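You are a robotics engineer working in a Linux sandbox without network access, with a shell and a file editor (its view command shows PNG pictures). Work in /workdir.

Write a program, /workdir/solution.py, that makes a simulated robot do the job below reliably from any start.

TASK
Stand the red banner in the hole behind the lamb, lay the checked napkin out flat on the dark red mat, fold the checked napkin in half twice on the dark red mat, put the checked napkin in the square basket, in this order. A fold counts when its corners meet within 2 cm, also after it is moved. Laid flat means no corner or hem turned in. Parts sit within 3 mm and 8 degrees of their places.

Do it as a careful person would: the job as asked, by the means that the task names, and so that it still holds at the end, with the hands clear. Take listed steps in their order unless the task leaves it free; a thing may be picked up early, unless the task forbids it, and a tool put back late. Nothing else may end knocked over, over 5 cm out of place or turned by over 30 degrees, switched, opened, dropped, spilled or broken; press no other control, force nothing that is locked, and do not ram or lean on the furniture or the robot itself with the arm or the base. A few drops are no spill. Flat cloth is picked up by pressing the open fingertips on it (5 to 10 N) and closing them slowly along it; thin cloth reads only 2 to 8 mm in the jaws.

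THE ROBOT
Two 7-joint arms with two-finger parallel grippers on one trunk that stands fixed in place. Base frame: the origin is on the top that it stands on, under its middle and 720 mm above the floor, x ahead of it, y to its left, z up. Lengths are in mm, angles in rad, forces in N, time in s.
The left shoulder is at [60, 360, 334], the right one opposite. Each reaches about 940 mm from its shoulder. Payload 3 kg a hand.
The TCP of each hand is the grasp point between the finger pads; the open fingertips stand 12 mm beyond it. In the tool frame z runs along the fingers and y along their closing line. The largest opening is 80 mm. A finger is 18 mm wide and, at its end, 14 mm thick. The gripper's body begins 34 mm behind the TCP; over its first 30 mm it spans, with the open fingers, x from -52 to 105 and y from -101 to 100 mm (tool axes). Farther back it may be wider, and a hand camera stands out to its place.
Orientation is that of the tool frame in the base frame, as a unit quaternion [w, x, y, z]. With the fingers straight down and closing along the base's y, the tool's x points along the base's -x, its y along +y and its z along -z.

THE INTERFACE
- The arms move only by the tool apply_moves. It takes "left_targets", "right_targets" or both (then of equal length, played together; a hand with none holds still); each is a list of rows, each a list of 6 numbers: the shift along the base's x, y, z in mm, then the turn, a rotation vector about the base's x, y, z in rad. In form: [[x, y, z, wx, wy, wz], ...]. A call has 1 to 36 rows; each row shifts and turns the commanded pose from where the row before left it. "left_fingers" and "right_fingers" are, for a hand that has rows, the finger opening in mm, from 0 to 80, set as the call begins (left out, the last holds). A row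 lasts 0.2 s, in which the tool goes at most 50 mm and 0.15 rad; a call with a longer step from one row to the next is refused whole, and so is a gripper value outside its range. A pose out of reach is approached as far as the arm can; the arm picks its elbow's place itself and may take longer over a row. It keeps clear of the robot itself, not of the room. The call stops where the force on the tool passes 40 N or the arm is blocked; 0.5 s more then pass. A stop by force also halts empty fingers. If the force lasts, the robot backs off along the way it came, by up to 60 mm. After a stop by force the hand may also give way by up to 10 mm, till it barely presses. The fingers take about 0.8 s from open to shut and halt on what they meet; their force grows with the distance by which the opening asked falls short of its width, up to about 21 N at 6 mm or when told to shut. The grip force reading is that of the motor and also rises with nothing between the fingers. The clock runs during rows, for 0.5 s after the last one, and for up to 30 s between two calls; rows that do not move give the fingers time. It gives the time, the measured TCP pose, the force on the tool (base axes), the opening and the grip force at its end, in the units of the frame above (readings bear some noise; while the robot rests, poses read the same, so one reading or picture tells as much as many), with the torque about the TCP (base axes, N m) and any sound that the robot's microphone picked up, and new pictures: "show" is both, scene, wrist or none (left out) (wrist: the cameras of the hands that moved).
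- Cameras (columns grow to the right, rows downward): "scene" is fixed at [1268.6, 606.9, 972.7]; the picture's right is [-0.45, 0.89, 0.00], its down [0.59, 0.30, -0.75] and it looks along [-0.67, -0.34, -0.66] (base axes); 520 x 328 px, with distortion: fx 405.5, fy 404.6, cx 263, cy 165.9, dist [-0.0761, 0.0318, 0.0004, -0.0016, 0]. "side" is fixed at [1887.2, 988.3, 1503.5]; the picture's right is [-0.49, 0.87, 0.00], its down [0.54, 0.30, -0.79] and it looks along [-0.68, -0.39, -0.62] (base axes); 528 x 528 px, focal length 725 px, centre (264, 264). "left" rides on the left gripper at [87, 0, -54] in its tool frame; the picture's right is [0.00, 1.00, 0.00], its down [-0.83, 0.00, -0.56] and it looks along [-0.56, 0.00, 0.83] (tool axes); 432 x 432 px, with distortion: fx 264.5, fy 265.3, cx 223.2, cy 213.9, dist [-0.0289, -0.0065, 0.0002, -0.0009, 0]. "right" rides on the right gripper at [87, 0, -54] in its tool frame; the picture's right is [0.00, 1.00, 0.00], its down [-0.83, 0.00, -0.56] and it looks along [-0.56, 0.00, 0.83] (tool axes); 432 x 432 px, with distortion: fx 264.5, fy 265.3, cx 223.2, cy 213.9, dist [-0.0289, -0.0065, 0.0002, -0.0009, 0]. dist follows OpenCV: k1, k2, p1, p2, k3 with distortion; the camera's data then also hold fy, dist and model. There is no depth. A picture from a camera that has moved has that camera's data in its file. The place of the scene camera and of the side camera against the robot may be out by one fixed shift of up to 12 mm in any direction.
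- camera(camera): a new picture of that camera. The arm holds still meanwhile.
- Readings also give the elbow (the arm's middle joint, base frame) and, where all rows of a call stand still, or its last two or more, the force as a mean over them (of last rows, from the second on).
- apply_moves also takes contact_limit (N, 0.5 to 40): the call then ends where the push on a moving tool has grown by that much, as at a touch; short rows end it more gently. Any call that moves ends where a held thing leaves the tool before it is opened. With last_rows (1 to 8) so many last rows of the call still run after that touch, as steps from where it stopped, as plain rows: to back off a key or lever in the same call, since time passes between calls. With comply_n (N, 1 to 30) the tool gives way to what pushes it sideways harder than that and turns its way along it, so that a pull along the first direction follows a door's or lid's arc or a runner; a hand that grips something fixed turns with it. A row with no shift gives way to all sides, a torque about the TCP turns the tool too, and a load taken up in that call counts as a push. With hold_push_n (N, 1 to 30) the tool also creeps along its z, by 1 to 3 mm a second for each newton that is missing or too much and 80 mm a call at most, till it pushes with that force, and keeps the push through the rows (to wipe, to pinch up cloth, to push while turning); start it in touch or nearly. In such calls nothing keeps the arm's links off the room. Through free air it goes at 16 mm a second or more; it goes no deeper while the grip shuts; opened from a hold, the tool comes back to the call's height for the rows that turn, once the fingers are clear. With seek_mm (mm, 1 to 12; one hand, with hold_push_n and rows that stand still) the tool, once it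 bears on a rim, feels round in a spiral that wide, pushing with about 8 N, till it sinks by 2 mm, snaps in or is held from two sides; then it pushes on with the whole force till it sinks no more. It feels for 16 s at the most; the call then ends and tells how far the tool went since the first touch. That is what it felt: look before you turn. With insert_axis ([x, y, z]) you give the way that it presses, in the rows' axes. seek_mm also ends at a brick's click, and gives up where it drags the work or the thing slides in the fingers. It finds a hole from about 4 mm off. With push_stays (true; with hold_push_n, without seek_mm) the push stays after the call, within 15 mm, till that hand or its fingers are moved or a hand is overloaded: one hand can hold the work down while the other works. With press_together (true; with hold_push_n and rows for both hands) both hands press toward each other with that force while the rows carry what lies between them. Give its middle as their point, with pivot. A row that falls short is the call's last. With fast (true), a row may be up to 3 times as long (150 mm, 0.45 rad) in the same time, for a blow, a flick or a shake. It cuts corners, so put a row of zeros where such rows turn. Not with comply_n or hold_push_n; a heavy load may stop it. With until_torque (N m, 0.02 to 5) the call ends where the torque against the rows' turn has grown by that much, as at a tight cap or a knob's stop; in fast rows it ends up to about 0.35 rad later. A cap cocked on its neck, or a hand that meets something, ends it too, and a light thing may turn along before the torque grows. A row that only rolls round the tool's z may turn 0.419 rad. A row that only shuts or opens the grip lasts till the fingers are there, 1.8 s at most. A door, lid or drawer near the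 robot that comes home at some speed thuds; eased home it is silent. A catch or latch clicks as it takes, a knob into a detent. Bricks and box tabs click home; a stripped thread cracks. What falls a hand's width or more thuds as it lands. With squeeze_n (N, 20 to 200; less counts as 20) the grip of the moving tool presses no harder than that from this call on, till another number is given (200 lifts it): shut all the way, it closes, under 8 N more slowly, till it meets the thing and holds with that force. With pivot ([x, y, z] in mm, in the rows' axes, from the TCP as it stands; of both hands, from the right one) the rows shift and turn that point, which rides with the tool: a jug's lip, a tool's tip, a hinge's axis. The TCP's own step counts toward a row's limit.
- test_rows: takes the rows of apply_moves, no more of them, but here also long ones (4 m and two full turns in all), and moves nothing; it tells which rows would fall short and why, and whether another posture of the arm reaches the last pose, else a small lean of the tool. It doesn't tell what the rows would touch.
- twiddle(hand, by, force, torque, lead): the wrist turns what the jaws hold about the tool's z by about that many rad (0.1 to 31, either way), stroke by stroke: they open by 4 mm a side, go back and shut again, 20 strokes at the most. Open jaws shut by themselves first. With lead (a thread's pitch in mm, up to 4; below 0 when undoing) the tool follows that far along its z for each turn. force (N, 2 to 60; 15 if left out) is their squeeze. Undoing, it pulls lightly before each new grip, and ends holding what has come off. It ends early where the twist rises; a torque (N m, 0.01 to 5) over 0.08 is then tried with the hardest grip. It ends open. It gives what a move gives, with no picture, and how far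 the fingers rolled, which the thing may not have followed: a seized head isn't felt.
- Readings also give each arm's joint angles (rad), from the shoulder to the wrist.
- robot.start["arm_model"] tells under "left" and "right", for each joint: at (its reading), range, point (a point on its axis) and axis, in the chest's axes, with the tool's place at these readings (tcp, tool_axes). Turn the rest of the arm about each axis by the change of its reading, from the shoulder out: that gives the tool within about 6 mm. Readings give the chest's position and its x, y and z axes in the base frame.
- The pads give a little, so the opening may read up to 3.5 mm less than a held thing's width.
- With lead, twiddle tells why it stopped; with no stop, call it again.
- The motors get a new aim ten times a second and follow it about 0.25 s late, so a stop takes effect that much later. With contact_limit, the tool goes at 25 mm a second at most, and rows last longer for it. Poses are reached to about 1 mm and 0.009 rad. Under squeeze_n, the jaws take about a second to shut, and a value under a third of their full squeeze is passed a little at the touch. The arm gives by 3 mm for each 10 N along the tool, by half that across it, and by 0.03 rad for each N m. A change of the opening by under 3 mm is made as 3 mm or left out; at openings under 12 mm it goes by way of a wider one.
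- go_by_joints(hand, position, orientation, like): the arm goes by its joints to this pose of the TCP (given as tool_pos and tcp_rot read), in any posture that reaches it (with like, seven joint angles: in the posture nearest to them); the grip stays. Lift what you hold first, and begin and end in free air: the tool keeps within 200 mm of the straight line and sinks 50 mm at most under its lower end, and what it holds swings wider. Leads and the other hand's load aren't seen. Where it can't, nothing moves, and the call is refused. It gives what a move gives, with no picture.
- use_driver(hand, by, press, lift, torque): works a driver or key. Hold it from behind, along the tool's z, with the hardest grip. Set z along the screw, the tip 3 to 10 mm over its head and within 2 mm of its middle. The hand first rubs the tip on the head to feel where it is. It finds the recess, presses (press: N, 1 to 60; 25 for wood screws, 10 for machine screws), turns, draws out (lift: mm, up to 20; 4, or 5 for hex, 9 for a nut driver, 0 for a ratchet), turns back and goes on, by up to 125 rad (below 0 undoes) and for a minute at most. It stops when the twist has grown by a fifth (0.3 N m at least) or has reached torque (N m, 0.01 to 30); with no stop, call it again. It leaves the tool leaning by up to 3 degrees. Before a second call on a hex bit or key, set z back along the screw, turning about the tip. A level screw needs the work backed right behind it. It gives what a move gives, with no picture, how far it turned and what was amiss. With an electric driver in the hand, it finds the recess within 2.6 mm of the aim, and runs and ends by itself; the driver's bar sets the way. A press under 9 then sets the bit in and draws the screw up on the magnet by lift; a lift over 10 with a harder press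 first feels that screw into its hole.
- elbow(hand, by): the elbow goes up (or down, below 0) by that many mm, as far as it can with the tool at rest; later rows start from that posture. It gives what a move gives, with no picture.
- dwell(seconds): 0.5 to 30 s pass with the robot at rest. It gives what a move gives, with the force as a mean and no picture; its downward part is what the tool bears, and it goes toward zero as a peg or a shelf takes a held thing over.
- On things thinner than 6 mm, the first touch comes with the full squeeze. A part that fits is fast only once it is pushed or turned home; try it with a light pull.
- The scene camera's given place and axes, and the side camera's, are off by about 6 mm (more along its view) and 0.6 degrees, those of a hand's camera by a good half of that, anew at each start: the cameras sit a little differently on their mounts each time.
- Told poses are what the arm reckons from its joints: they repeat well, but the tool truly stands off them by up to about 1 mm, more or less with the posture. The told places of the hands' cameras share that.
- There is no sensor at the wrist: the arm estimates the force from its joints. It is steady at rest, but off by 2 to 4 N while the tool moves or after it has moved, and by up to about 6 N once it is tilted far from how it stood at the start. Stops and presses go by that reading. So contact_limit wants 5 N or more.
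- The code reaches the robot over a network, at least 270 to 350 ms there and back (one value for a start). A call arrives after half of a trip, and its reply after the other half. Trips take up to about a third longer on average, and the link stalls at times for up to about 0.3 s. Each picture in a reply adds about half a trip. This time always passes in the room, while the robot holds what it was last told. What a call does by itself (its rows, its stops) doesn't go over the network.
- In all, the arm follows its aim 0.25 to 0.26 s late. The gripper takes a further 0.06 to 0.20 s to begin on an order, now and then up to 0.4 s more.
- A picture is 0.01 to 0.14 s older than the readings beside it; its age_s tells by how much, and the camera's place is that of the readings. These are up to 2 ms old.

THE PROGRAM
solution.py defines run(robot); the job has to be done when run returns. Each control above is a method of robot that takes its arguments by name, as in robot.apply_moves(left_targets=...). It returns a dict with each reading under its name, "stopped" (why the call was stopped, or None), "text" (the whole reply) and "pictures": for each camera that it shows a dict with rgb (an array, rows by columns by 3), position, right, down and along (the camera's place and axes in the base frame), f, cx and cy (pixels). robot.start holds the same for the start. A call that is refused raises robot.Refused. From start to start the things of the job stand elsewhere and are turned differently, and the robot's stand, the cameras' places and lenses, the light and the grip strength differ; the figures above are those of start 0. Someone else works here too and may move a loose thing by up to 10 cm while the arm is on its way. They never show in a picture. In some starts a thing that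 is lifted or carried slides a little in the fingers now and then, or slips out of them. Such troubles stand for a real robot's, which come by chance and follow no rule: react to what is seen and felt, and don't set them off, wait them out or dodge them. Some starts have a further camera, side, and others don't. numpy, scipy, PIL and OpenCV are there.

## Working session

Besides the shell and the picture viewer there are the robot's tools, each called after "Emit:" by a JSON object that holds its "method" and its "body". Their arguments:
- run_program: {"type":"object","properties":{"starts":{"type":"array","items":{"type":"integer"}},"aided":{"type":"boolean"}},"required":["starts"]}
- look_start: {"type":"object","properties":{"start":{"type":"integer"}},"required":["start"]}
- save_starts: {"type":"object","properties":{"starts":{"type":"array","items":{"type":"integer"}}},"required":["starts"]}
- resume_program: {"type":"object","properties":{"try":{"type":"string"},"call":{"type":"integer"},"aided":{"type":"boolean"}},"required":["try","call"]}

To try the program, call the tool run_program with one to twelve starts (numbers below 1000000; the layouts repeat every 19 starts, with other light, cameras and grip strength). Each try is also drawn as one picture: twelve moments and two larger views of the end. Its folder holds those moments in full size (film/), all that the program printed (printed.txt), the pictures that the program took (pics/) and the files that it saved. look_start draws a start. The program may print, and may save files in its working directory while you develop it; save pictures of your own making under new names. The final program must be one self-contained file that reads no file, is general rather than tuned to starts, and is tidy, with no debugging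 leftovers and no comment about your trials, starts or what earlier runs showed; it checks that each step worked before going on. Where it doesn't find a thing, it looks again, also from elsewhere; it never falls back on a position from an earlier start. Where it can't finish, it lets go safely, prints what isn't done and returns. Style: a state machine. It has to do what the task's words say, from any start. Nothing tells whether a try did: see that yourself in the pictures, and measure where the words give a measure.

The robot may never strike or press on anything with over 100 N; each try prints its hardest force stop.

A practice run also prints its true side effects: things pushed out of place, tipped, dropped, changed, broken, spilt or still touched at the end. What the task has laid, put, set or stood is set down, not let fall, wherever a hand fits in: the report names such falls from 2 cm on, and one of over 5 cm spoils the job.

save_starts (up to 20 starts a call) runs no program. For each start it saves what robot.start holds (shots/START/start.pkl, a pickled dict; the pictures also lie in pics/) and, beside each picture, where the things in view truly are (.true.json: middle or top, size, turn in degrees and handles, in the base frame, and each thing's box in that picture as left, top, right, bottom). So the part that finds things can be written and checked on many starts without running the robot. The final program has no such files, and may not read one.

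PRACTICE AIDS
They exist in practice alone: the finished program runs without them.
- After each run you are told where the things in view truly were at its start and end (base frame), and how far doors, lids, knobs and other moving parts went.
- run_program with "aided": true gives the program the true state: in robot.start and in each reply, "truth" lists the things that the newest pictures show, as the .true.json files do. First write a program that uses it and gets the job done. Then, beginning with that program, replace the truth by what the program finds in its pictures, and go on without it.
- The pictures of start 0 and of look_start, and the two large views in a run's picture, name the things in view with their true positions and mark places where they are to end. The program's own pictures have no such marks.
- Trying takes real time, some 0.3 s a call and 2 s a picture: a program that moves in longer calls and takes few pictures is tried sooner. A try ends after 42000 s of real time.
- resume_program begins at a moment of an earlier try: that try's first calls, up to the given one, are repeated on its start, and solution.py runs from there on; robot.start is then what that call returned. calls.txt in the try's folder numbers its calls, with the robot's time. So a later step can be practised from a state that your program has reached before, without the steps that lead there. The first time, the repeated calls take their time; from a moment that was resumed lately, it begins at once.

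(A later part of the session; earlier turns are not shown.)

Emit:
{"method": "run_program", "body": {"starts": [277,278,279,280,281,282,283,284,285,286], "aided": true}}

```text
start 277: the program ran to its end; ended at 446 s after 138 calls; force stops 0; side effects: none; picture: runs/170_start277/film.png
truly, at the start (base frame, mm): plaster lamb middle [214.0, 226.0, 40.0], turned 154.0 degrees; easter banner middle [355.0, 222.0, 73.0], turned -94.0 degrees; checked napkin middle [599.0, 322.0, 11.0], its own corners [[504.0, 440.0, 1.0], [507.0, 224.0, 1.0], [690.0, 192.0, 1.0], [683.0, 427.0, 1.0]], 48% lying open; dark red mat top [414.0, -150.0, 4.0], turned -90.0 degrees; square basket top [361.0, 413.0, 5.0], turned -90.0 degrees; white egg middle [546.0, 742.0, 71.0], turned 0.0 degrees; square basket middle [361.0, 413.0, 15.0], turned -90.0 degrees; dark red mat middle [414.0, -150.0, 2.0], turned -90.0 degrees; dye bowl middle [290.0, 750.0, 80.0], turned 0.0 degrees; white egg middle [494.0, 794.0, 71.0], turned 0.0 degrees; boiled egg tray middle [520.0, 820.0, 50.0], turned 90.0 degrees; banner block middle [357.0, 249.0, 12.0], turned -94.0 degrees; white egg middle [546.0, 846.0, 71.0], turned 0.0 degrees
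truly, at the end (base frame, mm): plaster lamb middle [214.0, 226.0, 40.0], turned 154.0 degrees; easter banner middle [275.0, 188.0, 71.0], turned -43.0 degrees; checked napkin middle [354.0, 406.0, 14.0], its own corners [[287.0, 341.0, 11.0], [298.0, 331.0, 9.0], [297.0, 337.0, 9.0], [297.0, 339.0, 6.0]], 24% lying open; dark red mat top [414.0, -150.0, 4.0], turned -90.0 degrees; square basket top [362.0, 414.0, 5.0], turned -90.0 degrees; small t-shirt middle [369.0, -584.0, 52.0], its own corners (two of the hem, then the upper outer ends) [[479.0, -559.0, 55.0], [476.0, -634.0, 49.0], [397.0, -651.0, 51.0], [400.0, -521.0, 52.0]], the middle of its top edge [480.0, -582.0, 51.0], 29% lying open; folded t-shirt middle [376.0, -582.0, 31.0], turned -89.0 degrees; folded t-shirt middle [387.0, -589.0, 10.0], turned -91.0 degrees; banner block middle [357.0, 249.0, 12.0], turned -95.0 degrees; square basket middle [362.0, 414.0, 15.0], turned -90.0 degrees
The job is done.
seek plan Ul [0.48] fetc [0.74] spre [1.00] fold [0.52/5,10] fold Ur [0.28/20(-5,-11,0)(-8,-17,1)(-5,-19,2)] nip_ [0.27/11 g6] brin lay_ [0.24/13 g8] [0.24/13] retu [0.24/15(-2,-10,-5)(-4,-10,-2)(-10,-11,-2)] t=446 real 850

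start 278: the program ran to its end; ended at 454 s after 144 calls; force stops 0; side effects: none; picture: runs/170_start278/film.png
truly, at the start (base frame, mm): plaster lamb middle [257.0, 237.0, 40.0], turned 166.0 degrees; easter banner middle [459.0, 201.0, 73.0], turned -88.0 degrees; checked napkin middle [599.0, 322.0, 11.0], its own corners [[504.0, 440.0, 1.0], [507.0, 224.0, 1.0], [690.0, 192.0, 1.0], [683.0, 427.0, 1.0]], 48% lying open; dark red mat top [417.0, -155.0, 4.0], turned -90.0 degrees; square basket top [361.0, 413.0, 5.0], turned -90.0 degrees; square basket middle [361.0, 413.0, 15.0], turned -90.0 degrees; white egg middle [546.0, 742.0, 71.0], turned 0.0 degrees; banner block middle [457.0, 228.0, 12.0], turned -87.0 degrees; white egg middle [494.0, 794.0, 71.0], turned 0.0 degrees; dye bowl middle [290.0, 750.0, 80.0], turned 0.0 degrees; dark red mat middle [417.0, -155.0, 2.0], turned -90.0 degrees; boiled egg tray middle [520.0, 820.0, 50.0], turned 90.0 degrees
truly, at the end (base frame, mm): plaster lamb middle [257.0, 237.0, 40.0], turned 166.0 degrees; easter banner middle [324.0, 213.0, 71.0], turned -32.0 degrees; checked napkin middle [352.0, 401.0, 16.0], its own corners [[283.0, 338.0, 8.0], [287.0, 328.0, 9.0], [297.0, 331.0, 10.0], [294.0, 335.0, 6.0]], 23% lying open; dark red mat top [417.0, -155.0, 4.0], turned -90.0 degrees; square basket top [361.0, 411.0, 5.0], turned -90.0 degrees; small t-shirt middle [369.0, -584.0, 52.0], its own corners (two of the hem, then the upper outer ends) [[479.0, -559.0, 55.0], [476.0, -634.0, 49.0], [397.0, -651.0, 51.0], [400.0, -521.0, 52.0]], the middle of its top edge [480.0, -582.0, 51.0], 29% lying open; banner block middle [456.0, 228.0, 12.0], turned -87.0 degrees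; folded t-shirt middle [376.0, -582.0, 31.0], turned -89.0 degrees; folded t-shirt middle [387.0, -589.0, 10.0], turned -91.0 degrees; square basket middle [361.0, 411.0, 15.0], turned -90.0 degrees
return_basket: stopped in row 7 (left hand): the held thing left the tool
The job is done.
seek plan [0.48] fetc [0.74] spre [0.99] fold [0.52/9,15] fold Ur [0.28/20(-6,-6,0)(-9,-18,2)(-1,-16,12)] nip_ [0.28/15 g7] brin lay_ [0.21/15 g5] [0.21/15] retu [0.23/16(-3,-10,-2)(-8,-14,2)(-11,-3,2)] retu [0.23/16(-3,-11,-2)(-7,-14,2)(-10,-4,1)] t=454 real 826

start 279: the program ran to its end; ended at 438 s after 137 calls; force stops 0; side effects: none; picture: runs/170_start279/film.png
truly, at the start (base frame, mm): plaster lamb middle [285.0, 226.0, 40.0], turned -171.0 degrees; easter banner middle [445.0, 206.0, 73.0], turned -69.0 degrees; checked napkin middle [599.0, 322.0, 11.0], its own corners [[504.0, 440.0, 1.0], [507.0, 224.0, 1.0], [690.0, 192.0, 1.0], [683.0, 427.0, 1.0]], 48% lying open; dark red mat top [447.0, -157.0, 4.0], turned -90.0 degrees; square basket top [361.0, 413.0, 5.0], turned -90.0 degrees; dark red mat middle [447.0, -157.0, 2.0], turned -90.0 degrees; square basket middle [361.0, 413.0, 15.0], turned -90.0 degrees; banner block middle [435.0, 232.0, 12.0], turned -69.0 degrees; white egg middle [546.0, 742.0, 71.0], turned 0.0 degrees; white egg middle [494.0, 794.0, 71.0], turned 0.0 degrees; dye bowl middle [290.0, 750.0, 80.0], turned 0.0 degrees; boiled egg tray middle [520.0, 820.0, 50.0], turned 90.0 degrees
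truly, at the end (base frame, mm): plaster lamb middle [285.0, 226.0, 40.0], turned -171.0 degrees; easter banner middle [355.0, 223.0, 71.0], turned -22.0 degrees; checked napkin middle [359.0, 405.0, 17.0], its own corners [[285.0, 351.0, 14.0], [291.0, 345.0, 8.0], [295.0, 348.0, 10.0], [294.0, 350.0, 8.0]], 23% lying open; dark red mat top [447.0, -157.0, 4.0], turned -90.0 degrees; square basket top [361.0, 414.0, 5.0], turned -90.0 degrees; small t-shirt middle [369.0, -584.0, 52.0], its own corners (two of the hem, then the upper outer ends) [[479.0, -559.0, 55.0], [476.0, -634.0, 49.0], [397.0, -651.0, 51.0], [400.0, -521.0, 52.0]], the middle of its top edge [480.0, -582.0, 51.0], 29% lying open; folded t-shirt middle [376.0, -582.0, 31.0], turned -89.0 degrees; banner block middle [436.0, 231.0, 12.0], turned -69.0 degrees; folded t-shirt middle [387.0, -589.0, 10.0], turned -91.0 degrees; square basket middle [361.0, 414.0, 15.0], turned -90.0 degrees; dark red mat middle [447.0, -157.0, 2.0], turned -90.0 degrees
The job is done.
seek plan [0.48] fetc [0.74] spre [1.00] fold [0.52/5,11] fold Ur [0.27/26(-7,-20,0)(-10,-24,2)(-6,-23,3)] nip_ [0.26/12 g7] brin lay_ [0.23/10 g5] [0.23/10] retu [0.23/11(-1,-9,-6)(-3,-10,-4)(-6,-6,-6)] t=437 real 813

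start 280: the program ran to its end; ended at 431 s after 135 calls; force stops 0; side effects: none; picture: runs/170_start280/film.png
truly, at the start (base frame, mm): plaster lamb middle [251.0, 217.0, 40.0], turned -159.0 degrees; easter banner middle [406.0, 202.0, 73.0], turned -100.0 degrees; checked napkin middle [599.0, 322.0, 11.0], its own corners [[504.0, 440.0, 1.0], [507.0, 224.0, 1.0], [690.0, 192.0, 1.0], [683.0, 427.0, 1.0]], 48% lying open; dark red mat top [420.0, -154.0, 4.0], turned -91.0 degrees; square basket top [361.0, 413.0, 5.0], turned -90.0 degrees; square basket middle [361.0, 413.0, 15.0], turned -90.0 degrees; banner block middle [411.0, 229.0, 12.0], turned -100.0 degrees; dark red mat middle [420.0, -154.0, 2.0], turned -91.0 degrees; white egg middle [546.0, 742.0, 71.0], turned 0.0 degrees; dye bowl middle [290.0, 750.0, 80.0], turned 0.0 degrees; white egg middle [494.0, 794.0, 71.0], turned 0.0 degrees
truly, at the end (base frame, mm): plaster lamb middle [251.0, 217.0, 40.0], turned -159.0 degrees; easter banner middle [315.0, 218.0, 71.0], turned -35.0 degrees; checked napkin middle [361.0, 400.0, 15.0], its own corners [[290.0, 348.0, 10.0], [285.0, 339.0, 20.0], [293.0, 339.0, 7.0], [294.0, 341.0, 6.0]], 24% lying open; dark red mat top [420.0, -154.0, 4.0], turned -91.0 degrees; square basket top [361.0, 411.0, 5.0], turned -90.0 degrees; small t-shirt middle [369.0, -584.0, 52.0], its own corners (two of the hem, then the upper outer ends) [[479.0, -559.0, 55.0], [476.0, -634.0, 49.0], [397.0, -651.0, 51.0], [400.0, -521.0, 52.0]], the middle of its top edge [480.0, -582.0, 51.0], 29% lying open; folded t-shirt middle [376.0, -582.0, 31.0], turned -89.0 degrees; banner block middle [409.0, 229.0, 12.0], turned -100.0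 degrees; folded t-shirt middle [387.0, -589.0, 10.0], turned -91.0 degrees; square basket middle [361.0, 411.0, 15.0], turned -90.0 degrees
The job is done.
seek plan [0.48] fetc [0.75] spre [0.99] fold [0.53/10,12] fold [0.26/25(-6,-7,0)(-13,-16,2)(-6,-22,11)] nip_ [0.25/17 g9] brin lay_ Ur [0.25/17 g9] [0.25/17] retu [0.24/17(-7,-4,-4)(-9,-3,-3)(-9,5,10)] t=431 real 854

start 281: the program ran to its end; ended at 529 s after 165 calls; force stops 0; side effects: none; picture: runs/170_start281/film.png
truly, at the start (base frame, mm): plaster lamb middle [286.0, 211.0, 40.0], turned -159.0 degrees; easter banner middle [460.0, 209.0, 73.0], turned -105.0 degrees; checked napkin middle [599.0, 322.0, 11.0], its own corners [[504.0, 440.0, 1.0], [507.0, 224.0, 1.0], [690.0, 192.0, 1.0], [683.0, 427.0, 1.0]], 48% lying open; dark red mat top [432.0, -155.0, 4.0], turned -90.0 degrees; square basket top [361.0, 413.0, 5.0], turned -90.0 degrees; square basket middle [361.0, 413.0, 15.0], turned -90.0 degrees; banner block middle [467.0, 235.0, 12.0], turned -105.0 degrees; dark red mat middle [432.0, -155.0, 2.0], turned -90.0 degrees; white egg middle [546.0, 742.0, 71.0], turned 0.0 degrees
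truly, at the end (base frame, mm): plaster lamb middle [286.0, 211.0, 40.0], turned -159.0 degrees; easter banner middle [352.0, 217.0, 71.0], turned -22.0 degrees; checked napkin middle [352.0, 406.0, 16.0], its own corners [[288.0, 345.0, 10.0], [291.0, 333.0, 10.0], [291.0, 340.0, 8.0], [297.0, 349.0, 6.0]], 23% lying open; dark red mat top [432.0, -155.0, 4.0], turned -90.0 degrees; square basket top [362.0, 413.0, 5.0], turned -90.0 degrees; small t-shirt middle [369.0, -584.0, 52.0], its own corners (two of the hem, then the upper outer ends) [[479.0, -559.0, 55.0], [476.0, -634.0, 49.0], [397.0, -651.0, 51.0], [400.0, -521.0, 52.0]], the middle of its top edge [480.0, -582.0, 51.0], 29% lying open; banner block middle [467.0, 235.0, 12.0], turned -105.0 degrees; folded t-shirt middle [376.0, -582.0, 31.0], turned -89.0 degrees; folded t-shirt middle [387.0, -589.0, 10.0], turned -91.0 degrees; square basket middle [362.0, 413.0, 15.0], turned -90.0 degrees
lay_in_basket: the right hand holds no cloth
The job is done.
seek plan [0.48] fetc [0.74] spre [0.98] smoo [1.00] fold [0.53/4,10] fold [0.28/25(-8,-21,0)(-12,-22,0)(-9,-22,2)] nip_ [0.26/13 g10] brin lay_ Ul lay_ [0.24/18 g6] [0.24/18] retu [0.23/18(4,-9,-4)(-5,-3,-2)(-12,-3,0)] t=529 real 970

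start 282: the program ran to its end; ended at 472 s after 149 calls; force stops 0; side effects: none; picture: runs/170_start282/film.png
truly, at the start (base frame, mm): plaster lamb middle [229.0, 228.0, 40.0], turned -163.0 degrees; easter banner middle [341.0, 224.0, 73.0], turned -95.0 degrees; checked napkin middle [599.0, 322.0, 11.0], its own corners [[504.0, 440.0, 1.0], [507.0, 224.0, 1.0], [690.0, 192.0, 1.0], [683.0, 427.0, 1.0]], 48% lying open; dark red mat top [404.0, -149.0, 4.0], turned -91.0 degrees; square basket top [361.0, 413.0, 5.0], turned -90.0 degrees; square basket middle [361.0, 413.0, 15.0], turned -90.0 degrees; white egg middle [546.0, 742.0, 71.0], turned 0.0 degrees; dark red mat middle [404.0, -149.0, 2.0], turned -91.0 degrees; white egg middle [494.0, 794.0, 71.0], turned 0.0 degrees; dye bowl middle [290.0, 750.0, 80.0], turned 0.0 degrees; banner block middle [343.0, 251.0, 12.0], turned -95.0 degrees; boiled egg tray middle [520.0, 820.0, 50.0], turned 90.0 degrees
truly, at the end (base frame, mm): plaster lamb middle [228.0, 228.0, 40.0], turned -163.0 degrees; easter banner middle [294.0, 228.0, 71.0], turned -31.0 degrees; checked napkin middle [355.0, 396.0, 14.0], its own corners [[286.0, 340.0, 6.0], [290.0, 324.0, 14.0], [286.0, 337.0, 22.0], [288.0, 338.0, 20.0]], 24% lying open; dark red mat top [404.0, -149.0, 4.0], turned -91.0 degrees; square basket top [362.0, 412.0, 5.0], turned -90.0 degrees; small t-shirt middle [369.0, -584.0, 52.0], its own corners (two of the hem, then the upper outer ends) [[479.0, -559.0, 55.0], [476.0, -634.0, 49.0], [397.0, -651.0, 51.0], [400.0, -521.0, 52.0]], the middle of its top edge [480.0, -582.0, 51.0], 29% lying open; folded t-shirt middle [376.0, -582.0, 31.0], turned -89.0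 degrees; folded t-shirt middle [387.0, -589.0, 10.0], turned -91.0 degrees; banner block middle [342.0, 252.0, 12.0], turned -94.0 degrees; square basket middle [362.0, 412.0, 15.0], turned -90.0 degrees
The job is done.
seek plan Ul [0.48] fetc [0.77] spre [1.00] fold [0.52/9,17] fold [0.28/25(-11,-14,0)(-14,-20,0)(-5,-19,15)] nip_ [0.27/23 g13] brin lay_ Ur [0.23/34 g31] nip_ [0.24/18 g10] Ul [0.24/18] retu [0.24/18(-2,-2,14)(-3,0,16)(-16,-4,8)] t=472 real 878

start 283: the program ran to its end; ended at 433 s after 136 calls; force stops 0; side effects: none; picture: runs/170_start283/film.png
truly, at the start (base frame, mm): plaster lamb middle [267.0, 217.0, 40.0], turned -179.0 degrees; easter banner middle [392.0, 206.0, 73.0], turned -73.0 degrees; checked napkin middle [599.0, 322.0, 11.0], its own corners [[504.0, 440.0, 1.0], [507.0, 224.0, 1.0], [690.0, 192.0, 1.0], [683.0, 427.0, 1.0]], 48% lying open; dark red mat top [424.0, -152.0, 4.0], turned -92.0 degrees; square basket top [361.0, 413.0, 5.0], turned -90.0 degrees; square basket middle [361.0, 413.0, 15.0], turned -90.0 degrees; white egg middle [546.0, 742.0, 71.0], turned 0.0 degrees; dark red mat middle [424.0, -152.0, 2.0], turned -92.0 degrees; banner block middle [383.0, 232.0, 12.0], turned -73.0 degrees; white egg middle [494.0, 794.0, 71.0], turned 0.0 degrees; dye bowl middle [290.0, 750.0, 80.0], turned 0.0 degrees; boiled egg tray middle [520.0, 820.0, 50.0], turned 90.0 degrees
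truly, at the end (base frame, mm): plaster lamb middle [266.0, 217.0, 40.0], turned -179.0 degrees; easter banner middle [336.0, 206.0, 71.0], turned -25.0 degrees; checked napkin middle [354.0, 413.0, 14.0], its own corners [[290.0, 351.0, 14.0], [293.0, 343.0, 28.0], [293.0, 342.0, 9.0], [294.0, 345.0, 8.0]], 25% lying open; dark red mat top [424.0, -152.0, 4.0], turned -92.0 degrees; square basket top [361.0, 415.0, 5.0], turned -90.0 degrees; small t-shirt middle [369.0, -584.0, 52.0], its own corners (two of the hem, then the upper outer ends) [[479.0, -559.0, 55.0], [476.0, -634.0, 49.0], [397.0, -651.0, 51.0], [400.0, -521.0, 52.0]], the middle of its top edge [480.0, -582.0, 51.0], 29% lying open; folded t-shirt middle [376.0, -582.0, 31.0], turned -89.0 degrees; folded t-shirt middle [387.0, -589.0, 10.0], turned -91.0 degrees; banner block middle [383.0, 231.0, 12.0], turned -73.0 degrees; square basket middle [361.0, 415.0, 15.0], turned -90.0 degrees
The job is done.
seek plan [0.48] fetc [0.74] spre [1.00] fold [0.52/7,10] fold [0.27/18(-6,-6,0)(-10,-16,1)(-1,-14,3)] nip_ [0.26/11 g6] brin lay_ Ur [0.25/22 g4] [0.25/22] retu [0.25/20(-6,-4,-6)(-9,-3,-5)(-8,-3,14)] t=433 real 800

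start 284: the program ran to its end; ended at 477 s after 154 calls; force stops 0; side effects: none; picture: runs/170_start284/film.png
truly, at the start (base frame, mm): plaster lamb middle [271.0, 226.0, 40.0], turned 153.0 degrees; easter banner middle [408.0, 218.0, 73.0], turned -81.0 degrees; checked napkin middle [599.0, 322.0, 11.0], its own corners [[504.0, 440.0, 1.0], [507.0, 224.0, 1.0], [690.0, 192.0, 1.0], [683.0, 427.0, 1.0]], 48% lying open; dark red mat top [406.0, -148.0, 4.0], turned -91.0 degrees; square basket top [361.0, 413.0, 5.0], turned -90.0 degrees; square basket middle [361.0, 413.0, 15.0], turned -90.0 degrees; dark red mat middle [406.0, -148.0, 2.0], turned -91.0 degrees; white egg middle [546.0, 742.0, 71.0], turned 0.0 degrees; banner block middle [404.0, 245.0, 12.0], turned -81.0 degrees; white egg middle [494.0, 794.0, 71.0], turned 0.0 degrees; dye bowl middle [290.0, 750.0, 80.0], turned 0.0 degrees; boiled egg tray middle [520.0, 820.0, 50.0], turned 90.0 degrees
truly, at the end (base frame, mm): plaster lamb middle [271.0, 226.0, 40.0], turned 153.0 degrees; easter banner middle [334.0, 192.0, 71.0], turned -28.0 degrees; checked napkin middle [356.0, 402.0, 13.0], its own corners [[294.0, 342.0, 11.0], [294.0, 328.0, 8.0], [292.0, 333.0, 6.0], [300.0, 339.0, 6.0]], 25% lying open; dark red mat top [406.0, -148.0, 4.0], turned -91.0 degrees; square basket top [363.0, 410.0, 5.0], turned -90.0 degrees; small t-shirt middle [369.0, -584.0, 52.0], its own corners (two of the hem, then the upper outer ends) [[479.0, -559.0, 55.0], [476.0, -634.0, 49.0], [397.0, -651.0, 51.0], [400.0, -521.0, 52.0]], the middle of its top edge [480.0, -582.0, 51.0], 29% lying open; folded t-shirt middle [376.0, -582.0, 31.0], turned -89.0 degrees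; banner block middle [404.0, 245.0, 12.0], turned -82.0 degrees; folded t-shirt middle [387.0, -589.0, 10.0], turned -91.0 degrees; square basket middle [363.0, 410.0, 15.0], turned -90.0 degrees
bring_basket: stopped in row 16 (left hand): the held thing left the tool
return_basket: stopped in row 9 (left hand): the held thing left the tool
The job is done.
seek plan [0.48] fetc [0.74] spre [1.00] fold [0.52/7,10] fold [0.27/23(-9,-15,0)(-17,-14,0)(-11,-20,3)] nip_ [0.26/10 g7] brin brin lay_ Ur [0.23/13 g4] [0.23/13] retu [0.24/15(-3,-6,-5)(-9,1,-5)(-14,-1,-3)] retu [0.25/14(-3,-6,-5)(-9,2,-5)(-14,0,-3)] t=477 real 839

start 285: the program ran to its end; ended at 438 s after 135 calls; force stops 0; side effects: none; picture: runs/170_start285/film.png
truly, at the start (base frame, mm): plaster lamb middle [226.0, 230.0, 40.0], turned 152.0 degrees; easter banner middle [435.0, 214.0, 73.0], turned -84.0 degrees; checked napkin middle [599.0, 322.0, 11.0], its own corners [[504.0, 440.0, 1.0], [507.0, 224.0, 1.0], [690.0, 192.0, 1.0], [683.0, 427.0, 1.0]], 48% lying open; dark red mat top [447.0, -151.0, 4.0], turned -90.0 degrees; square basket top [361.0, 413.0, 5.0], turned -90.0 degrees; square basket middle [361.0, 413.0, 15.0], turned -90.0 degrees; white egg middle [546.0, 742.0, 71.0], turned 0.0 degrees; dye bowl middle [290.0, 750.0, 80.0], turned 0.0 degrees; dark red mat middle [447.0, -151.0, 2.0], turned -90.0 degrees; white egg middle [494.0, 794.0, 71.0], turned 0.0 degrees; banner block middle [432.0, 241.0, 12.0], turned -84.0 degrees; boiled egg tray middle [520.0, 820.0, 50.0], turned 90.0 degrees; white egg middle [546.0, 846.0, 71.0], turned 0.0 degrees
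truly, at the end (base frame, mm): plaster lamb middle [227.0, 231.0, 40.0], turned 153.0 degrees; easter banner middle [288.0, 193.0, 71.0], turned -39.0 degrees; checked napkin middle [343.0, 406.0, 14.0], its own corners [[279.0, 343.0, 10.0], [288.0, 326.0, 6.0], [285.0, 337.0, 7.0], [284.0, 340.0, 6.0]], 25% lying open; dark red mat top [447.0, -151.0, 4.0], turned -90.0 degrees; square basket top [360.0, 413.0, 5.0], turned -90.0 degrees; small t-shirt middle [369.0, -584.0, 52.0], its own corners (two of the hem, then the upper outer ends) [[479.0, -559.0, 55.0], [476.0, -634.0, 49.0], [397.0, -651.0, 51.0], [400.0, -521.0, 52.0]], the middle of its top edge [480.0, -582.0, 51.0], 29% lying open; folded t-shirt middle [376.0, -582.0, 31.0], turned -89.0 degrees; banner block middle [431.0, 240.0, 12.0], turned -84.0 degrees; folded t-shirt middle [387.0, -589.0, 10.0], turned -91.0 degrees; square basket middle [360.0, 413.0, 15.0], turned -90.0 degrees
The job is done.
seek plan [0.48] fetc [0.74] spre [1.00] fold [0.52/9,9] fold Ur [0.27/26(-7,-8,0)(-17,-20,1)(-11,-16,3)] nip_ [0.26/12 g7] brin lay_ [0.25/17 g9] [0.25/17] retu [0.25/20(-3,-5,-4)(-6,-6,-3)(-17,-9,-4)] t=438 real 844

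start 286: the program ran to its end; ended at 463 s after 145 calls; force stops 0; side effects: none; picture: runs/170_start286/film.png
truly, at the start (base frame, mm): plaster lamb middle [292.0, 217.0, 40.0], turned 162.0 degrees; easter banner middle [437.0, 200.0, 73.0], turned -83.0 degrees; checked napkin middle [599.0, 322.0, 11.0], its own corners [[504.0, 440.0, 1.0], [507.0, 224.0, 1.0], [690.0, 192.0, 1.0], [683.0, 427.0, 1.0]], 48% lying open; dark red mat top [414.0, -150.0, 4.0], turned -90.0 degrees; square basket top [361.0, 413.0, 5.0], turned -90.0 degrees; square basket middle [361.0, 413.0, 15.0], turned -90.0 degrees; white egg middle [546.0, 742.0, 71.0], turned 0.0 degrees; white egg middle [494.0, 794.0, 71.0], turned 0.0 degrees; dark red mat middle [414.0, -150.0, 2.0], turned -90.0 degrees; banner block middle [433.0, 227.0, 12.0], turned -83.0 degrees; boiled egg tray middle [520.0, 820.0, 50.0], turned 90.0 degrees
truly, at the end (base frame, mm): plaster lamb middle [291.0, 217.0, 40.0], turned 162.0 degrees; easter banner middle [358.0, 189.0, 71.0], turned -32.0 degrees; checked napkin middle [353.0, 410.0, 16.0], its own corners [[287.0, 350.0, 10.0], [289.0, 336.0, 12.0], [291.0, 341.0, 8.0], [295.0, 346.0, 6.0]], 23% lying open; dark red mat top [414.0, -150.0, 4.0], turned -90.0 degrees; square basket top [359.0, 415.0, 5.0], turned -90.0 degrees; small t-shirt middle [369.0, -584.0, 52.0], its own corners (two of the hem, then the upper outer ends) [[479.0, -559.0, 55.0], [476.0, -634.0, 49.0], [397.0, -651.0, 51.0], [400.0, -521.0, 52.0]], the middle of its top edge [480.0, -582.0, 51.0], 29% lying open; folded t-shirt middle [376.0, -582.0, 31.0], turned -89.0 degrees; banner block middle [433.0, 227.0, 12.0], turned -83.0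 degrees; folded t-shirt middle [387.0, -589.0, 10.0], turned -91.0 degrees; square basket middle [359.0, 415.0, 15.0], turned -90.0 degrees
bring_basket: stopped in row 12 (left hand): the held thing left the tool
The job is done.
seek plan [0.48] fetc [0.74] spre [1.00] fold [0.52/7,11] fold [0.27/26(-8,-8,0)(-19,-18,0)(-13,-21,3)] nip_ [0.25/9 g4] brin brin lay_ Ur [0.24/13 g6] [0.24/13] retu [0.23/14(-4,-8,-4)(-9,-4,-2)(-14,-2,2)] t=463 real 853
```

```bash
cd /workdir; cp -r src tmp/src_170; cat dev/k.py dev/qg.py dev/seq.py; diff tmp/src_167/d_job.py src/d_job.py | sed -n '/nip_corners/,$p' | head -150
```

```text
import pickle,glob,sys
import os
if os.path.exists("/workdir/tmp/m.png") and "keep" not in os.environ: os.remove("/workdir/tmp/m.png")
for f in sorted(glob.glob('/workdir/src/[a-z]_*.py')): exec(open(f).read())
np.set_printoptions(precision=1,suppress=True,linewidth=200)
class K:
    def __init__(s,run,start):
        s.white,s.err,mat,s.keep=pickle.load(open('/workdir/runs/%03d_start%d/keep.pkl'%(run,start),'rb')); s.err=s.err if s.err.ndim>1 else np.array([s.err,np.zeros(3)]); s.mat=None if mat is None else Box(mat)
    def reps(s,state): return [q for n,st,q in s.keep if st==state and 'left' in q['pictures']]
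    def views(s,state): return [View(q,s.white,s.err) for q in s.reps(state)]
    def call(s,c): return [View(q,s.white,s.err) for n,st,q in s.keep if n==c][0]
def starts(run): return sorted(int(f.split('start')[1].split('/')[0]) for f in glob.glob('/workdir/runs/%03d_*/keep.pkl'%run))
def thing(q,name):
    for t in q.get('truth',[]):
        if t['name']==name and 'centre' in t: return t
def hcat(ims):
    H=max(i.shape[0] for i in ims); return np.hstack([cv2.copyMakeBorder(i,0,H-i.shape[0],0,4,0) for i in ims])
def vcat(ims):
    W=max(i.shape[1] for i in ims); return np.vstack([cv2.copyMakeBorder(i,0,4,0,W-i.shape[1],0) for i in ims])
def u8(rgb,t=None):
    im=np.ascontiguousarray(np.clip(rgb*160,0,255).astype(np.uint8)[...,::-1])
    if t is not None: cv2.putText(im,str(t),(3,14),0,0.5,(0,255,255),1)
    return im
def sheet(ims,cols,k=1,out='/workdir/tmp/m.png'):
    im=vcat([hcat(ims[i:i+cols]) for i in range(0,len(ims),cols)]); cv2.imwrite(out,cv2.resize(im,None,fx=k,fy=k,interpolation=cv2.INTER_AREA if k<1 else cv2.INTER_CUBIC))
# qg.py STATE size RUN:starts ... : the packet as first seen after a state, runway upward
from k import *
import re
ims=[]; S=int(sys.argv[2])
for a in sys.argv[3:]:
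  a=a.split(':'); run=int(a[0])
  for s in (map(int,a[1].split(',')) if len(a)>1 else starts(run)):
    k=K(run,s); L=open('/workdir/runs/%03d_start%d/log.txt'%(run,s)).read()
    m=re.search(r'== %s\w* after call (\d+)'%sys.argv[1],L)
    if not m: continue
    c=int(m[1])
    for n,st,q in k.keep:
        if n<=c or 'left' not in q['pictures'] or not st.startswith('inspect'): continue
        v=View(q,k.white,k.err)
        if v.origin[2]<400: break
    t=thing(q,'checked napkin'); C=np.array(t['own_corners']); 
    P=Plan(v,at(t['centre'],8),140,0.5); im=u8(P.rgb*0.9)
    for p,col in zip(C,((0,255,0),(0,0,255),(0,255,255),(255,255,0))): cv2.circle(im,tuple(((p[:2]-P.low)*2).astype(int).tolist()),3,col,-1)
    im=cv2.warpAffine(im[::-1].copy(),cv2.getRotationMatrix2D((280,280),45,1),(560,560))[70:490,70:490]
    im=cv2.resize(im,(S,S),interpolation=cv2.INTER_AREA)
    cv2.putText(im,'%d:%d Q%d'%(run,s,max(norm(p-r) for p in C for r in C)),(3,14),0,0.5,(0,255,255),1); ims.append(im)
sheet(ims,1400//(S+4))
# seq.py FIRST [LAST]: corner offsets after each state from fold 2 on
import glob,re,sys
for d in sorted(glob.glob('/workdir/runs/*_start*')):
    n=int(d.split('/')[-1][:3])
    if n<int(sys.argv[1]) or n>int((sys.argv+[999])[2]): continue
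    try: L=open(d+'/log.txt').read()
    except: continue
    out=[];cur=None
    for l in L.split('\n'):
        m=re.match(r'== (\w+)',l)
        if m and not m[1].startswith('inspect'): out.append([m[1][:4],None])
        m=re.search(r'nap (Q\d+).*rel3,2,1 (\S+)',l)
        if m and out: out[-1][1]=m[1]+m[2]
    out=[o for o in out if o[1] and o[0] not in ('brin',)]
    if len(out)>1: print(d.split('/')[-1].replace('_start',':'),*[a+' '+b for a,b in out])
>     VISITS = {'survey': 3, 'inspect_napkin': 16, 'check_corners': 12, 'nip_corners': 8, 'inspect_basket': 12,
>               'check_basket': 10}
14c17
<         self.white = None
---
>         self.white = np.ones(3)               # the table's colour in this light
16,17c19,22
<         self.mat = self.basket = self.home = self.block = self.hole = self.ball = self.flag = self.napkin = None
<         self.trailing = 0.0
---
>         self.mat = self.basket = self.home = self.napkin = None
>         self.hole = self.block = self.ball = self.flag = self.over_block = None
>         self.trailing = 0.0                   # the bearing of the napkin's side that was last dragged open
>         self.gap = 0.0                        # between the folded napkin's corners
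19c24
<         self.visits = Counter()
---
>         self.given_up = False
22,23c27,41
<     def run(self, state=None):
<         state, setbacks = state or self.survey, 0
---
>     def run(self):
>         self.given_up = not self.work_from(self.survey)
>         if self.given_up and self.home:
>             self.history.clear()
>             self.work_from(self.check_basket)
>         with suppress(Setback):
>             self.arms.travel(LEFT, REST[LEFT], tool())
>         undone = list(self.STEPS[self.steps_done:])
>         undone += ["make the napkin's corners meet"] * (self.gap > CORNERS_MEET)
>         undone += ['put the basket back in its place'] * self.basket_is_away()
>         print('\n'.join(f'Not done: {step}.' for step in undone) or 'The job is done.')
> 
>     def work_from(self, state):
>         """Run the states to their end, or return False. After a setback, go back to the latest checkpoint."""
>         checkpoint, setbacks = state, 0
26d43
<             self.visits[name] += 1
28c45
<             if self.visits[name] > self.VISITS.get(name, 5) or setbacks > 3:
---
>             if self.history.count(name) > self.VISITS.get(name, 6) or setbacks > 3:
30c47,50
<                 break
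---
>                 self.let_go()
>                 return False
>             if name in self.CHECKPOINTS:
>                 checkpoint = state
36,39c56,57
<                 setbacks += 1
<                 state = self.survey if name == 'survey' else self.inspect_basket if self.steps_done > 3 else self.inspect_napkin if self.steps_done else self.find_banner
<         for step in self.STEPS[self.steps_done:]:
<             print(f'Not done: {step}.')
---
>                 state, setbacks = checkpoint, setbacks + 1
>         return True
42c60
<         """Set down what the hands hold and take them clear."""
---
>         """Set down what the hands hold, the banner in its block, and take them clear."""
44,48c62,69
<         shut = [h for h in BOTH if arms.opening(h) < 15]
<         with suppress(Setback):
<             if self.steps_done and shut and all(self.mat.holds(arms.position(h)[:2]) for h in shut):
<                 arms.follow({h: [(at(arms.position(h), min(arms.position(h)[2], 45)), None)] for h in shut}, step=20)
<         for opening, height in ((44, 90), (80, TRAVEL_Z)):
---
>         holding = list(filter(arms.holds, BOTH))
>         if holding and self.over_block:
>             with suppress(Setback):
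>                 arms.travel(LEFT, *self.over_block)
>         height = min((arms.position(hand)[2] for hand in holding), default=0)
>         if height > 30:
>             arms.lower_until_touch(holding, height - 24)
>         for opening, height in ((30, 90), (80, TRAVEL_Z)):
62,63c83,84
<         rotation = tool(yaw, pitch)
<         self.arms.travel(LEFT, camera - rotation @ CAMERA_IN_TOOL, rotation, fingers=80, picture=True)
---
>         rotation, fingers = tool(yaw, pitch), None if self.arms.holds(LEFT) else 80
>         self.arms.travel(LEFT, camera - rotation @ CAMERA_IN_TOOL, rotation, fingers=fingers, picture=True)
69,72d89
<     def look_aslant(self, point, distance, yaw):
<         tilt = np.radians(CAMERA_TILT)
<         return self.look_from(point + distance * at(-np.sin(tilt) * heading(yaw), np.cos(tilt)), yaw, 0)
< 
106c123
<                 return self.find_banner
---
>                 return self.seek_hole
115,122d131
<     def locate_hole(self, lamb):
<         for turn, out in ((0, 50), (-40, 90), (30, 20)):
<             yaw = self.outward(lamb)
<             hole = find_hole(self.look_down(lamb[:2] + out * heading(yaw), 290, yaw + turn))
<             if hole is not None:
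<                 return hole
<         raise Setback('the hole behind the lamb is not to be seen')
< 
127c136,137
<             views.append(self.look_near(at(place, CROSS_HEIGHT), self.outward(place) + turn))
---
>             yaw = self.outward(place) + turn + 8 * self.history[:-1].count(self.history[-1])
>             views.append(self.look_from(at(place[:2] - 90 * heading(yaw), CROSS_HEIGHT + 180), yaw, 15))
134,135c144,147
<     def look_near(self, point, yaw):
<         return self.look_from(point + at(-90 * heading(yaw), 180), yaw, 15)
---
>     def notice_block(self):
>         block = find_block(self.view())
>         if block is not None:
>             self.block = block
137c149,150
<     def find_banner(self):
---
>     def seek_hole(self):
>         """Find the lamb from above, then the hole behind it from nearer by."""
139c152,161
<         self.block = find_block(self.view())
---
>         self.notice_block()
>         yaw = self.outward(lamb)
>         for turn, out in ((0, 50), (-40, 90), (30, 20)):
>             self.hole = find_hole(self.look_down(lamb + out * heading(yaw), 295, yaw + turn))
>             if self.hole is not None:
>                 return self.plant_banner if self.arms.holds(LEFT) else self.seek_banner
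>         raise Setback('the hole behind the lamb is not to be seen')
> 
>     def seek_banner(self):
>         """Find the banner in its block, and which way its flag points."""
142d163
<         self.hole = self.locate_hole(lamb)
168a190
>         self.over_block = arms.aim[LEFT][0] + 60 * UP, rotation
175c197
<         rotation = tool(self.outward(self.hole), POLE_PITCH)
---
>         rotation = tool(self.outward(self.hole) - 8 * self.history[:-1].count('plant_banner'), POLE_PITCH)
182c204
<                 raise Setback('the pole or the hole does not show')
---
>                 return self.seek_hole
191c213
<             sunk = self.lower_until_touch(HOLE_DEPTH + 9) - 5
---
>             sunk = arms.lower_until_touch([LEFT], HOLE_DEPTH + 9) - 5
194a217
>                 self.over_block = None
```

```bash
cd /workdir; sed -n '/== nip_corners/,$p' runs/170_start285/log.txt | cut -c1-200 | grep -v "seen share"
```

```text
== nip_corners after call 78
  #79 t262 l [418.1, -108.6, 69.4] F[-1, 1, 0] w80.0 j0.4 
  #80 t264 l [363.5, -120.6, 49.1] F[1, 1, -1] w65.0 j0.3 
  #81 t267 l [363.2, -121.6, 17.7] F[-1, 0, 2] w64.9 j0.3 
  #82 t270 l [363.1, -122.0, 17.7] F[-1, 0, 2] w2.4 j0.3 
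  #83 t272 l [363.0, -121.2, 20.9] F[-1, 2, -1] w2.4 j0.3 
  #84 t273 l [362.9, -121.4, 20.7] F[-1, 2, -1] w28.4 j0.3 
  #85 t274 l [362.9, -121.3, 54.9] F[-2, 1, -2] w28.4 j0.3 
== check_corners after call 85
  #86 t277 l [522.6, -129.4, 210.9] F[-2, 1, 0] w79.6 j0.3 
      nap Q11 c1=354,-125,17 top32 rel3,2,1 (-5,-4,-3)(-6,-8,1)(-7,-7,6)
  #87 t280 l [412.6, -121.4, 69.0] F[0, 1, 0] w79.6 j0.4 
== inspect_basket after call 87
  #88 t284 l [482.2, 328.9, 426.4] F[-1, 0, 0] w79.6 j0.1 
  #89 t289 l [517.8, -128.7, 210.8] F[-2, 2, 0] w79.6 j0.3 
== bring_basket after call 89
  #90 t294 l [467.9, 412.8, 65.6] F[-2, 1, 1] w23.6 j-0.0 
  #91 t296 l [468.1, 412.7, 21.0] F[0, 0, 2] w23.6 j-0.0 
  #92 t298 l [468.3, 412.3, 21.2] F[0, 1, 1] w5.0 j-0.0 
  #93 t306 l [707.7, 175.2, 56.6] F[0, 3, -3] w5.0 j0.0 
  #94 t312 l [678.7, -45.4, 25.3] F[-1, 0, 0] w5.0 j0.2 
  #95 t313 l [678.7, -45.3, 25.0] F[0, 0, 0] w20.0 j0.2 
  #96 t315 l [678.2, -45.5, 79.4] F[-1, 1, -2] w20.0 j0.2 
== inspect_basket after call 96
  #97 t321 l [535.9, 74.4, 425.9] F[0, 0, -1] w80.0 j-0.1 
      square basket [602.0, 30.0, 19.0] -134.0 0 [4.0, 34.0]
  #98 t324 l [517.5, -128.1, 210.9] F[-1, 2, 1] w80.0 j-0.0 
== lay_in_basket after call 98
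== take_open_edge after call 98
  #99 t327 l [412.7, -119.9, 68.0] F[-1, 1, 2] w80.0 j0.0 
  #100 t329 l [365.3, -124.6, 48.7] F[0, 1, 0] w50.0 j-0.0 
  #101 t332 l [366.5, -125.4, 17.4] F[-2, 1, 3] w50.0 j-0.0 
  #102 t335 l [366.2, -125.1, 17.3] F[-1, 2, 4] w3.6 j-0.0 
  #103 t336 l [365.9, -124.8, 20.6] F[0, 1, -1] w3.6 j-0.0 
  #104 t338 l [365.4, -125.8, 23.0] F[-1, 1, 0] w3.6 j-0.4 
  #105 t343 r [478.1, -255.9, 89.8] F[-1, -2, 2] w27.7 j0.1 
  #106 t344 r [449.2, -228.8, 49.0] F[1, 0, 0] w55.7 j0.2 
  #107 t347 r [449.8, -228.0, 18.3] F[1, -2, 2] w55.7 j0.3 
  #108 t350 r [449.8, -228.0, 18.3] F[1, -2, 2] w1.4 j0.3 
  #109 t351 r [449.8, -228.1, 22.5] F[0, 0, 0] w1.4 j0.3 
  #110 t353 l [366.9, -126.2, 33.5] F[-1, 0, -2] w3.6 j-0.4 | r [449.0, -226.8, 34.3] F[0, -2, -1] w1.4 j0.4 
  #111 t358 l [463.5, -24.9, 204.3] F[-1, -1, -2] w3.6 j-0.5 | r [545.7, -125.6, 205.1] F[1, -1, -1] w1.4 j0.3 
  #112 t366 l [561.0, 80.9, 115.3] F[0, 1, -1] w3.6 j-0.3 | r [652.9, -11.2, 115.8] F[1, -1, 0] w1.4 j0.3 
  #113 t371 l [511.6, 31.8, 23.8] F[-1, 1, 4] w3.6 j-0.2 | r [603.3, -61.6, 23.7] F[0, 0, 1] w1.4 j0.3 
  #114 t372 r [603.3, -61.5, 23.9] F[0, 0, 1] w24.4 j0.3 
  #115 t374 r [602.9, -61.2, 100.3] F[1, -1, 2] w24.4 j0.4 
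  #116 t375 r [659.9, -117.8, 149.8] F[1, 0, 0] w24.4 j0.3 
  #117 t377 l [511.4, 31.6, 22.4] F[-1, 0, 2] w3.6 j-0.3 
  #118 t379 l [511.6, 31.6, 22.5] F[-1, 0, 1] w27.6 j-0.3 
  #119 t380 l [511.3, 32.0, 54.4] F[1, 0, -2] w27.6 j-0.3 
== check_corners after call 119
  #120 t385 r [520.5, -480.8, 301.0] F[0, 0, 2] w24.4 j0.0 
  #121 t388 l [667.4, 29.8, 210.5] F[-2, 1, -1] w80.0 j-0.4 
      nap Q17 c1=491,20,10 top38 rel3,2,1 (-2,-4,-3)(-5,-5,-2)(-15,-8,-4)
  #122 t391 l [550.2, 37.4, 68.2] F[0, 1, 1] w80.0 j-0.4 
== inspect_basket after call 122
  #123 t394 l [535.7, 74.3, 425.9] F[0, 2, -1] w80.0 j-0.5 
  #124 t397 l [652.6, 34.8, 210.5] F[-1, 1, 1] w80.0 j-0.4 
== check_basket after call 124
  #125 t400 l [535.9, 74.8, 425.9] F[0, 2, -2] w80.0 j-0.5 
== return_basket after call 125
  #126 t407 l [676.4, -43.4, 69.5] F[0, 0, 0] w24.1 j-0.1 
  #127 t409 l [676.6, -42.5, 24.9] F[0, 1, 1] w24.1 j-0.1 
  #128 t411 l [676.7, -42.8, 25.3] F[0, 0, 1] w5.0 j-0.1 
  #129 t419 l [673.4, 400.7, 56.5] F[1, 0, -3] w5.0 j-0.3 
  #130 t425 l [467.1, 412.8, 21.6] F[-1, 1, 0] w5.0 j-0.2 
  #131 t426 l [467.1, 413.0, 20.6] F[-1, 1, 1] w20.0 j-0.2 
  #132 t428 l [466.6, 412.9, 79.8] F[0, 0, 0] w20.0 j-0.4 
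== check_basket after call 132
  #133 t432 l [358.6, 414.8, 425.9] F[-1, 0, -1] w79.9 j-0.1 
      nap Q19 c1=288,326,6 top32 rel3,2,1 (-3,-5,-4)(-6,-6,-3)(-17,-9,-4)
      square basket [360.0, 413.0, 15.0] -90.0 0 [0.0, 30.0]
  #134 t435 l [424.7, 413.4, 210.7] F[-2, 1, 1] w79.9 j-0.2 
  #135 t438 l [520.0, 300.8, 319.5] F[-2, 1, 0] w79.9 j-0.0 
```

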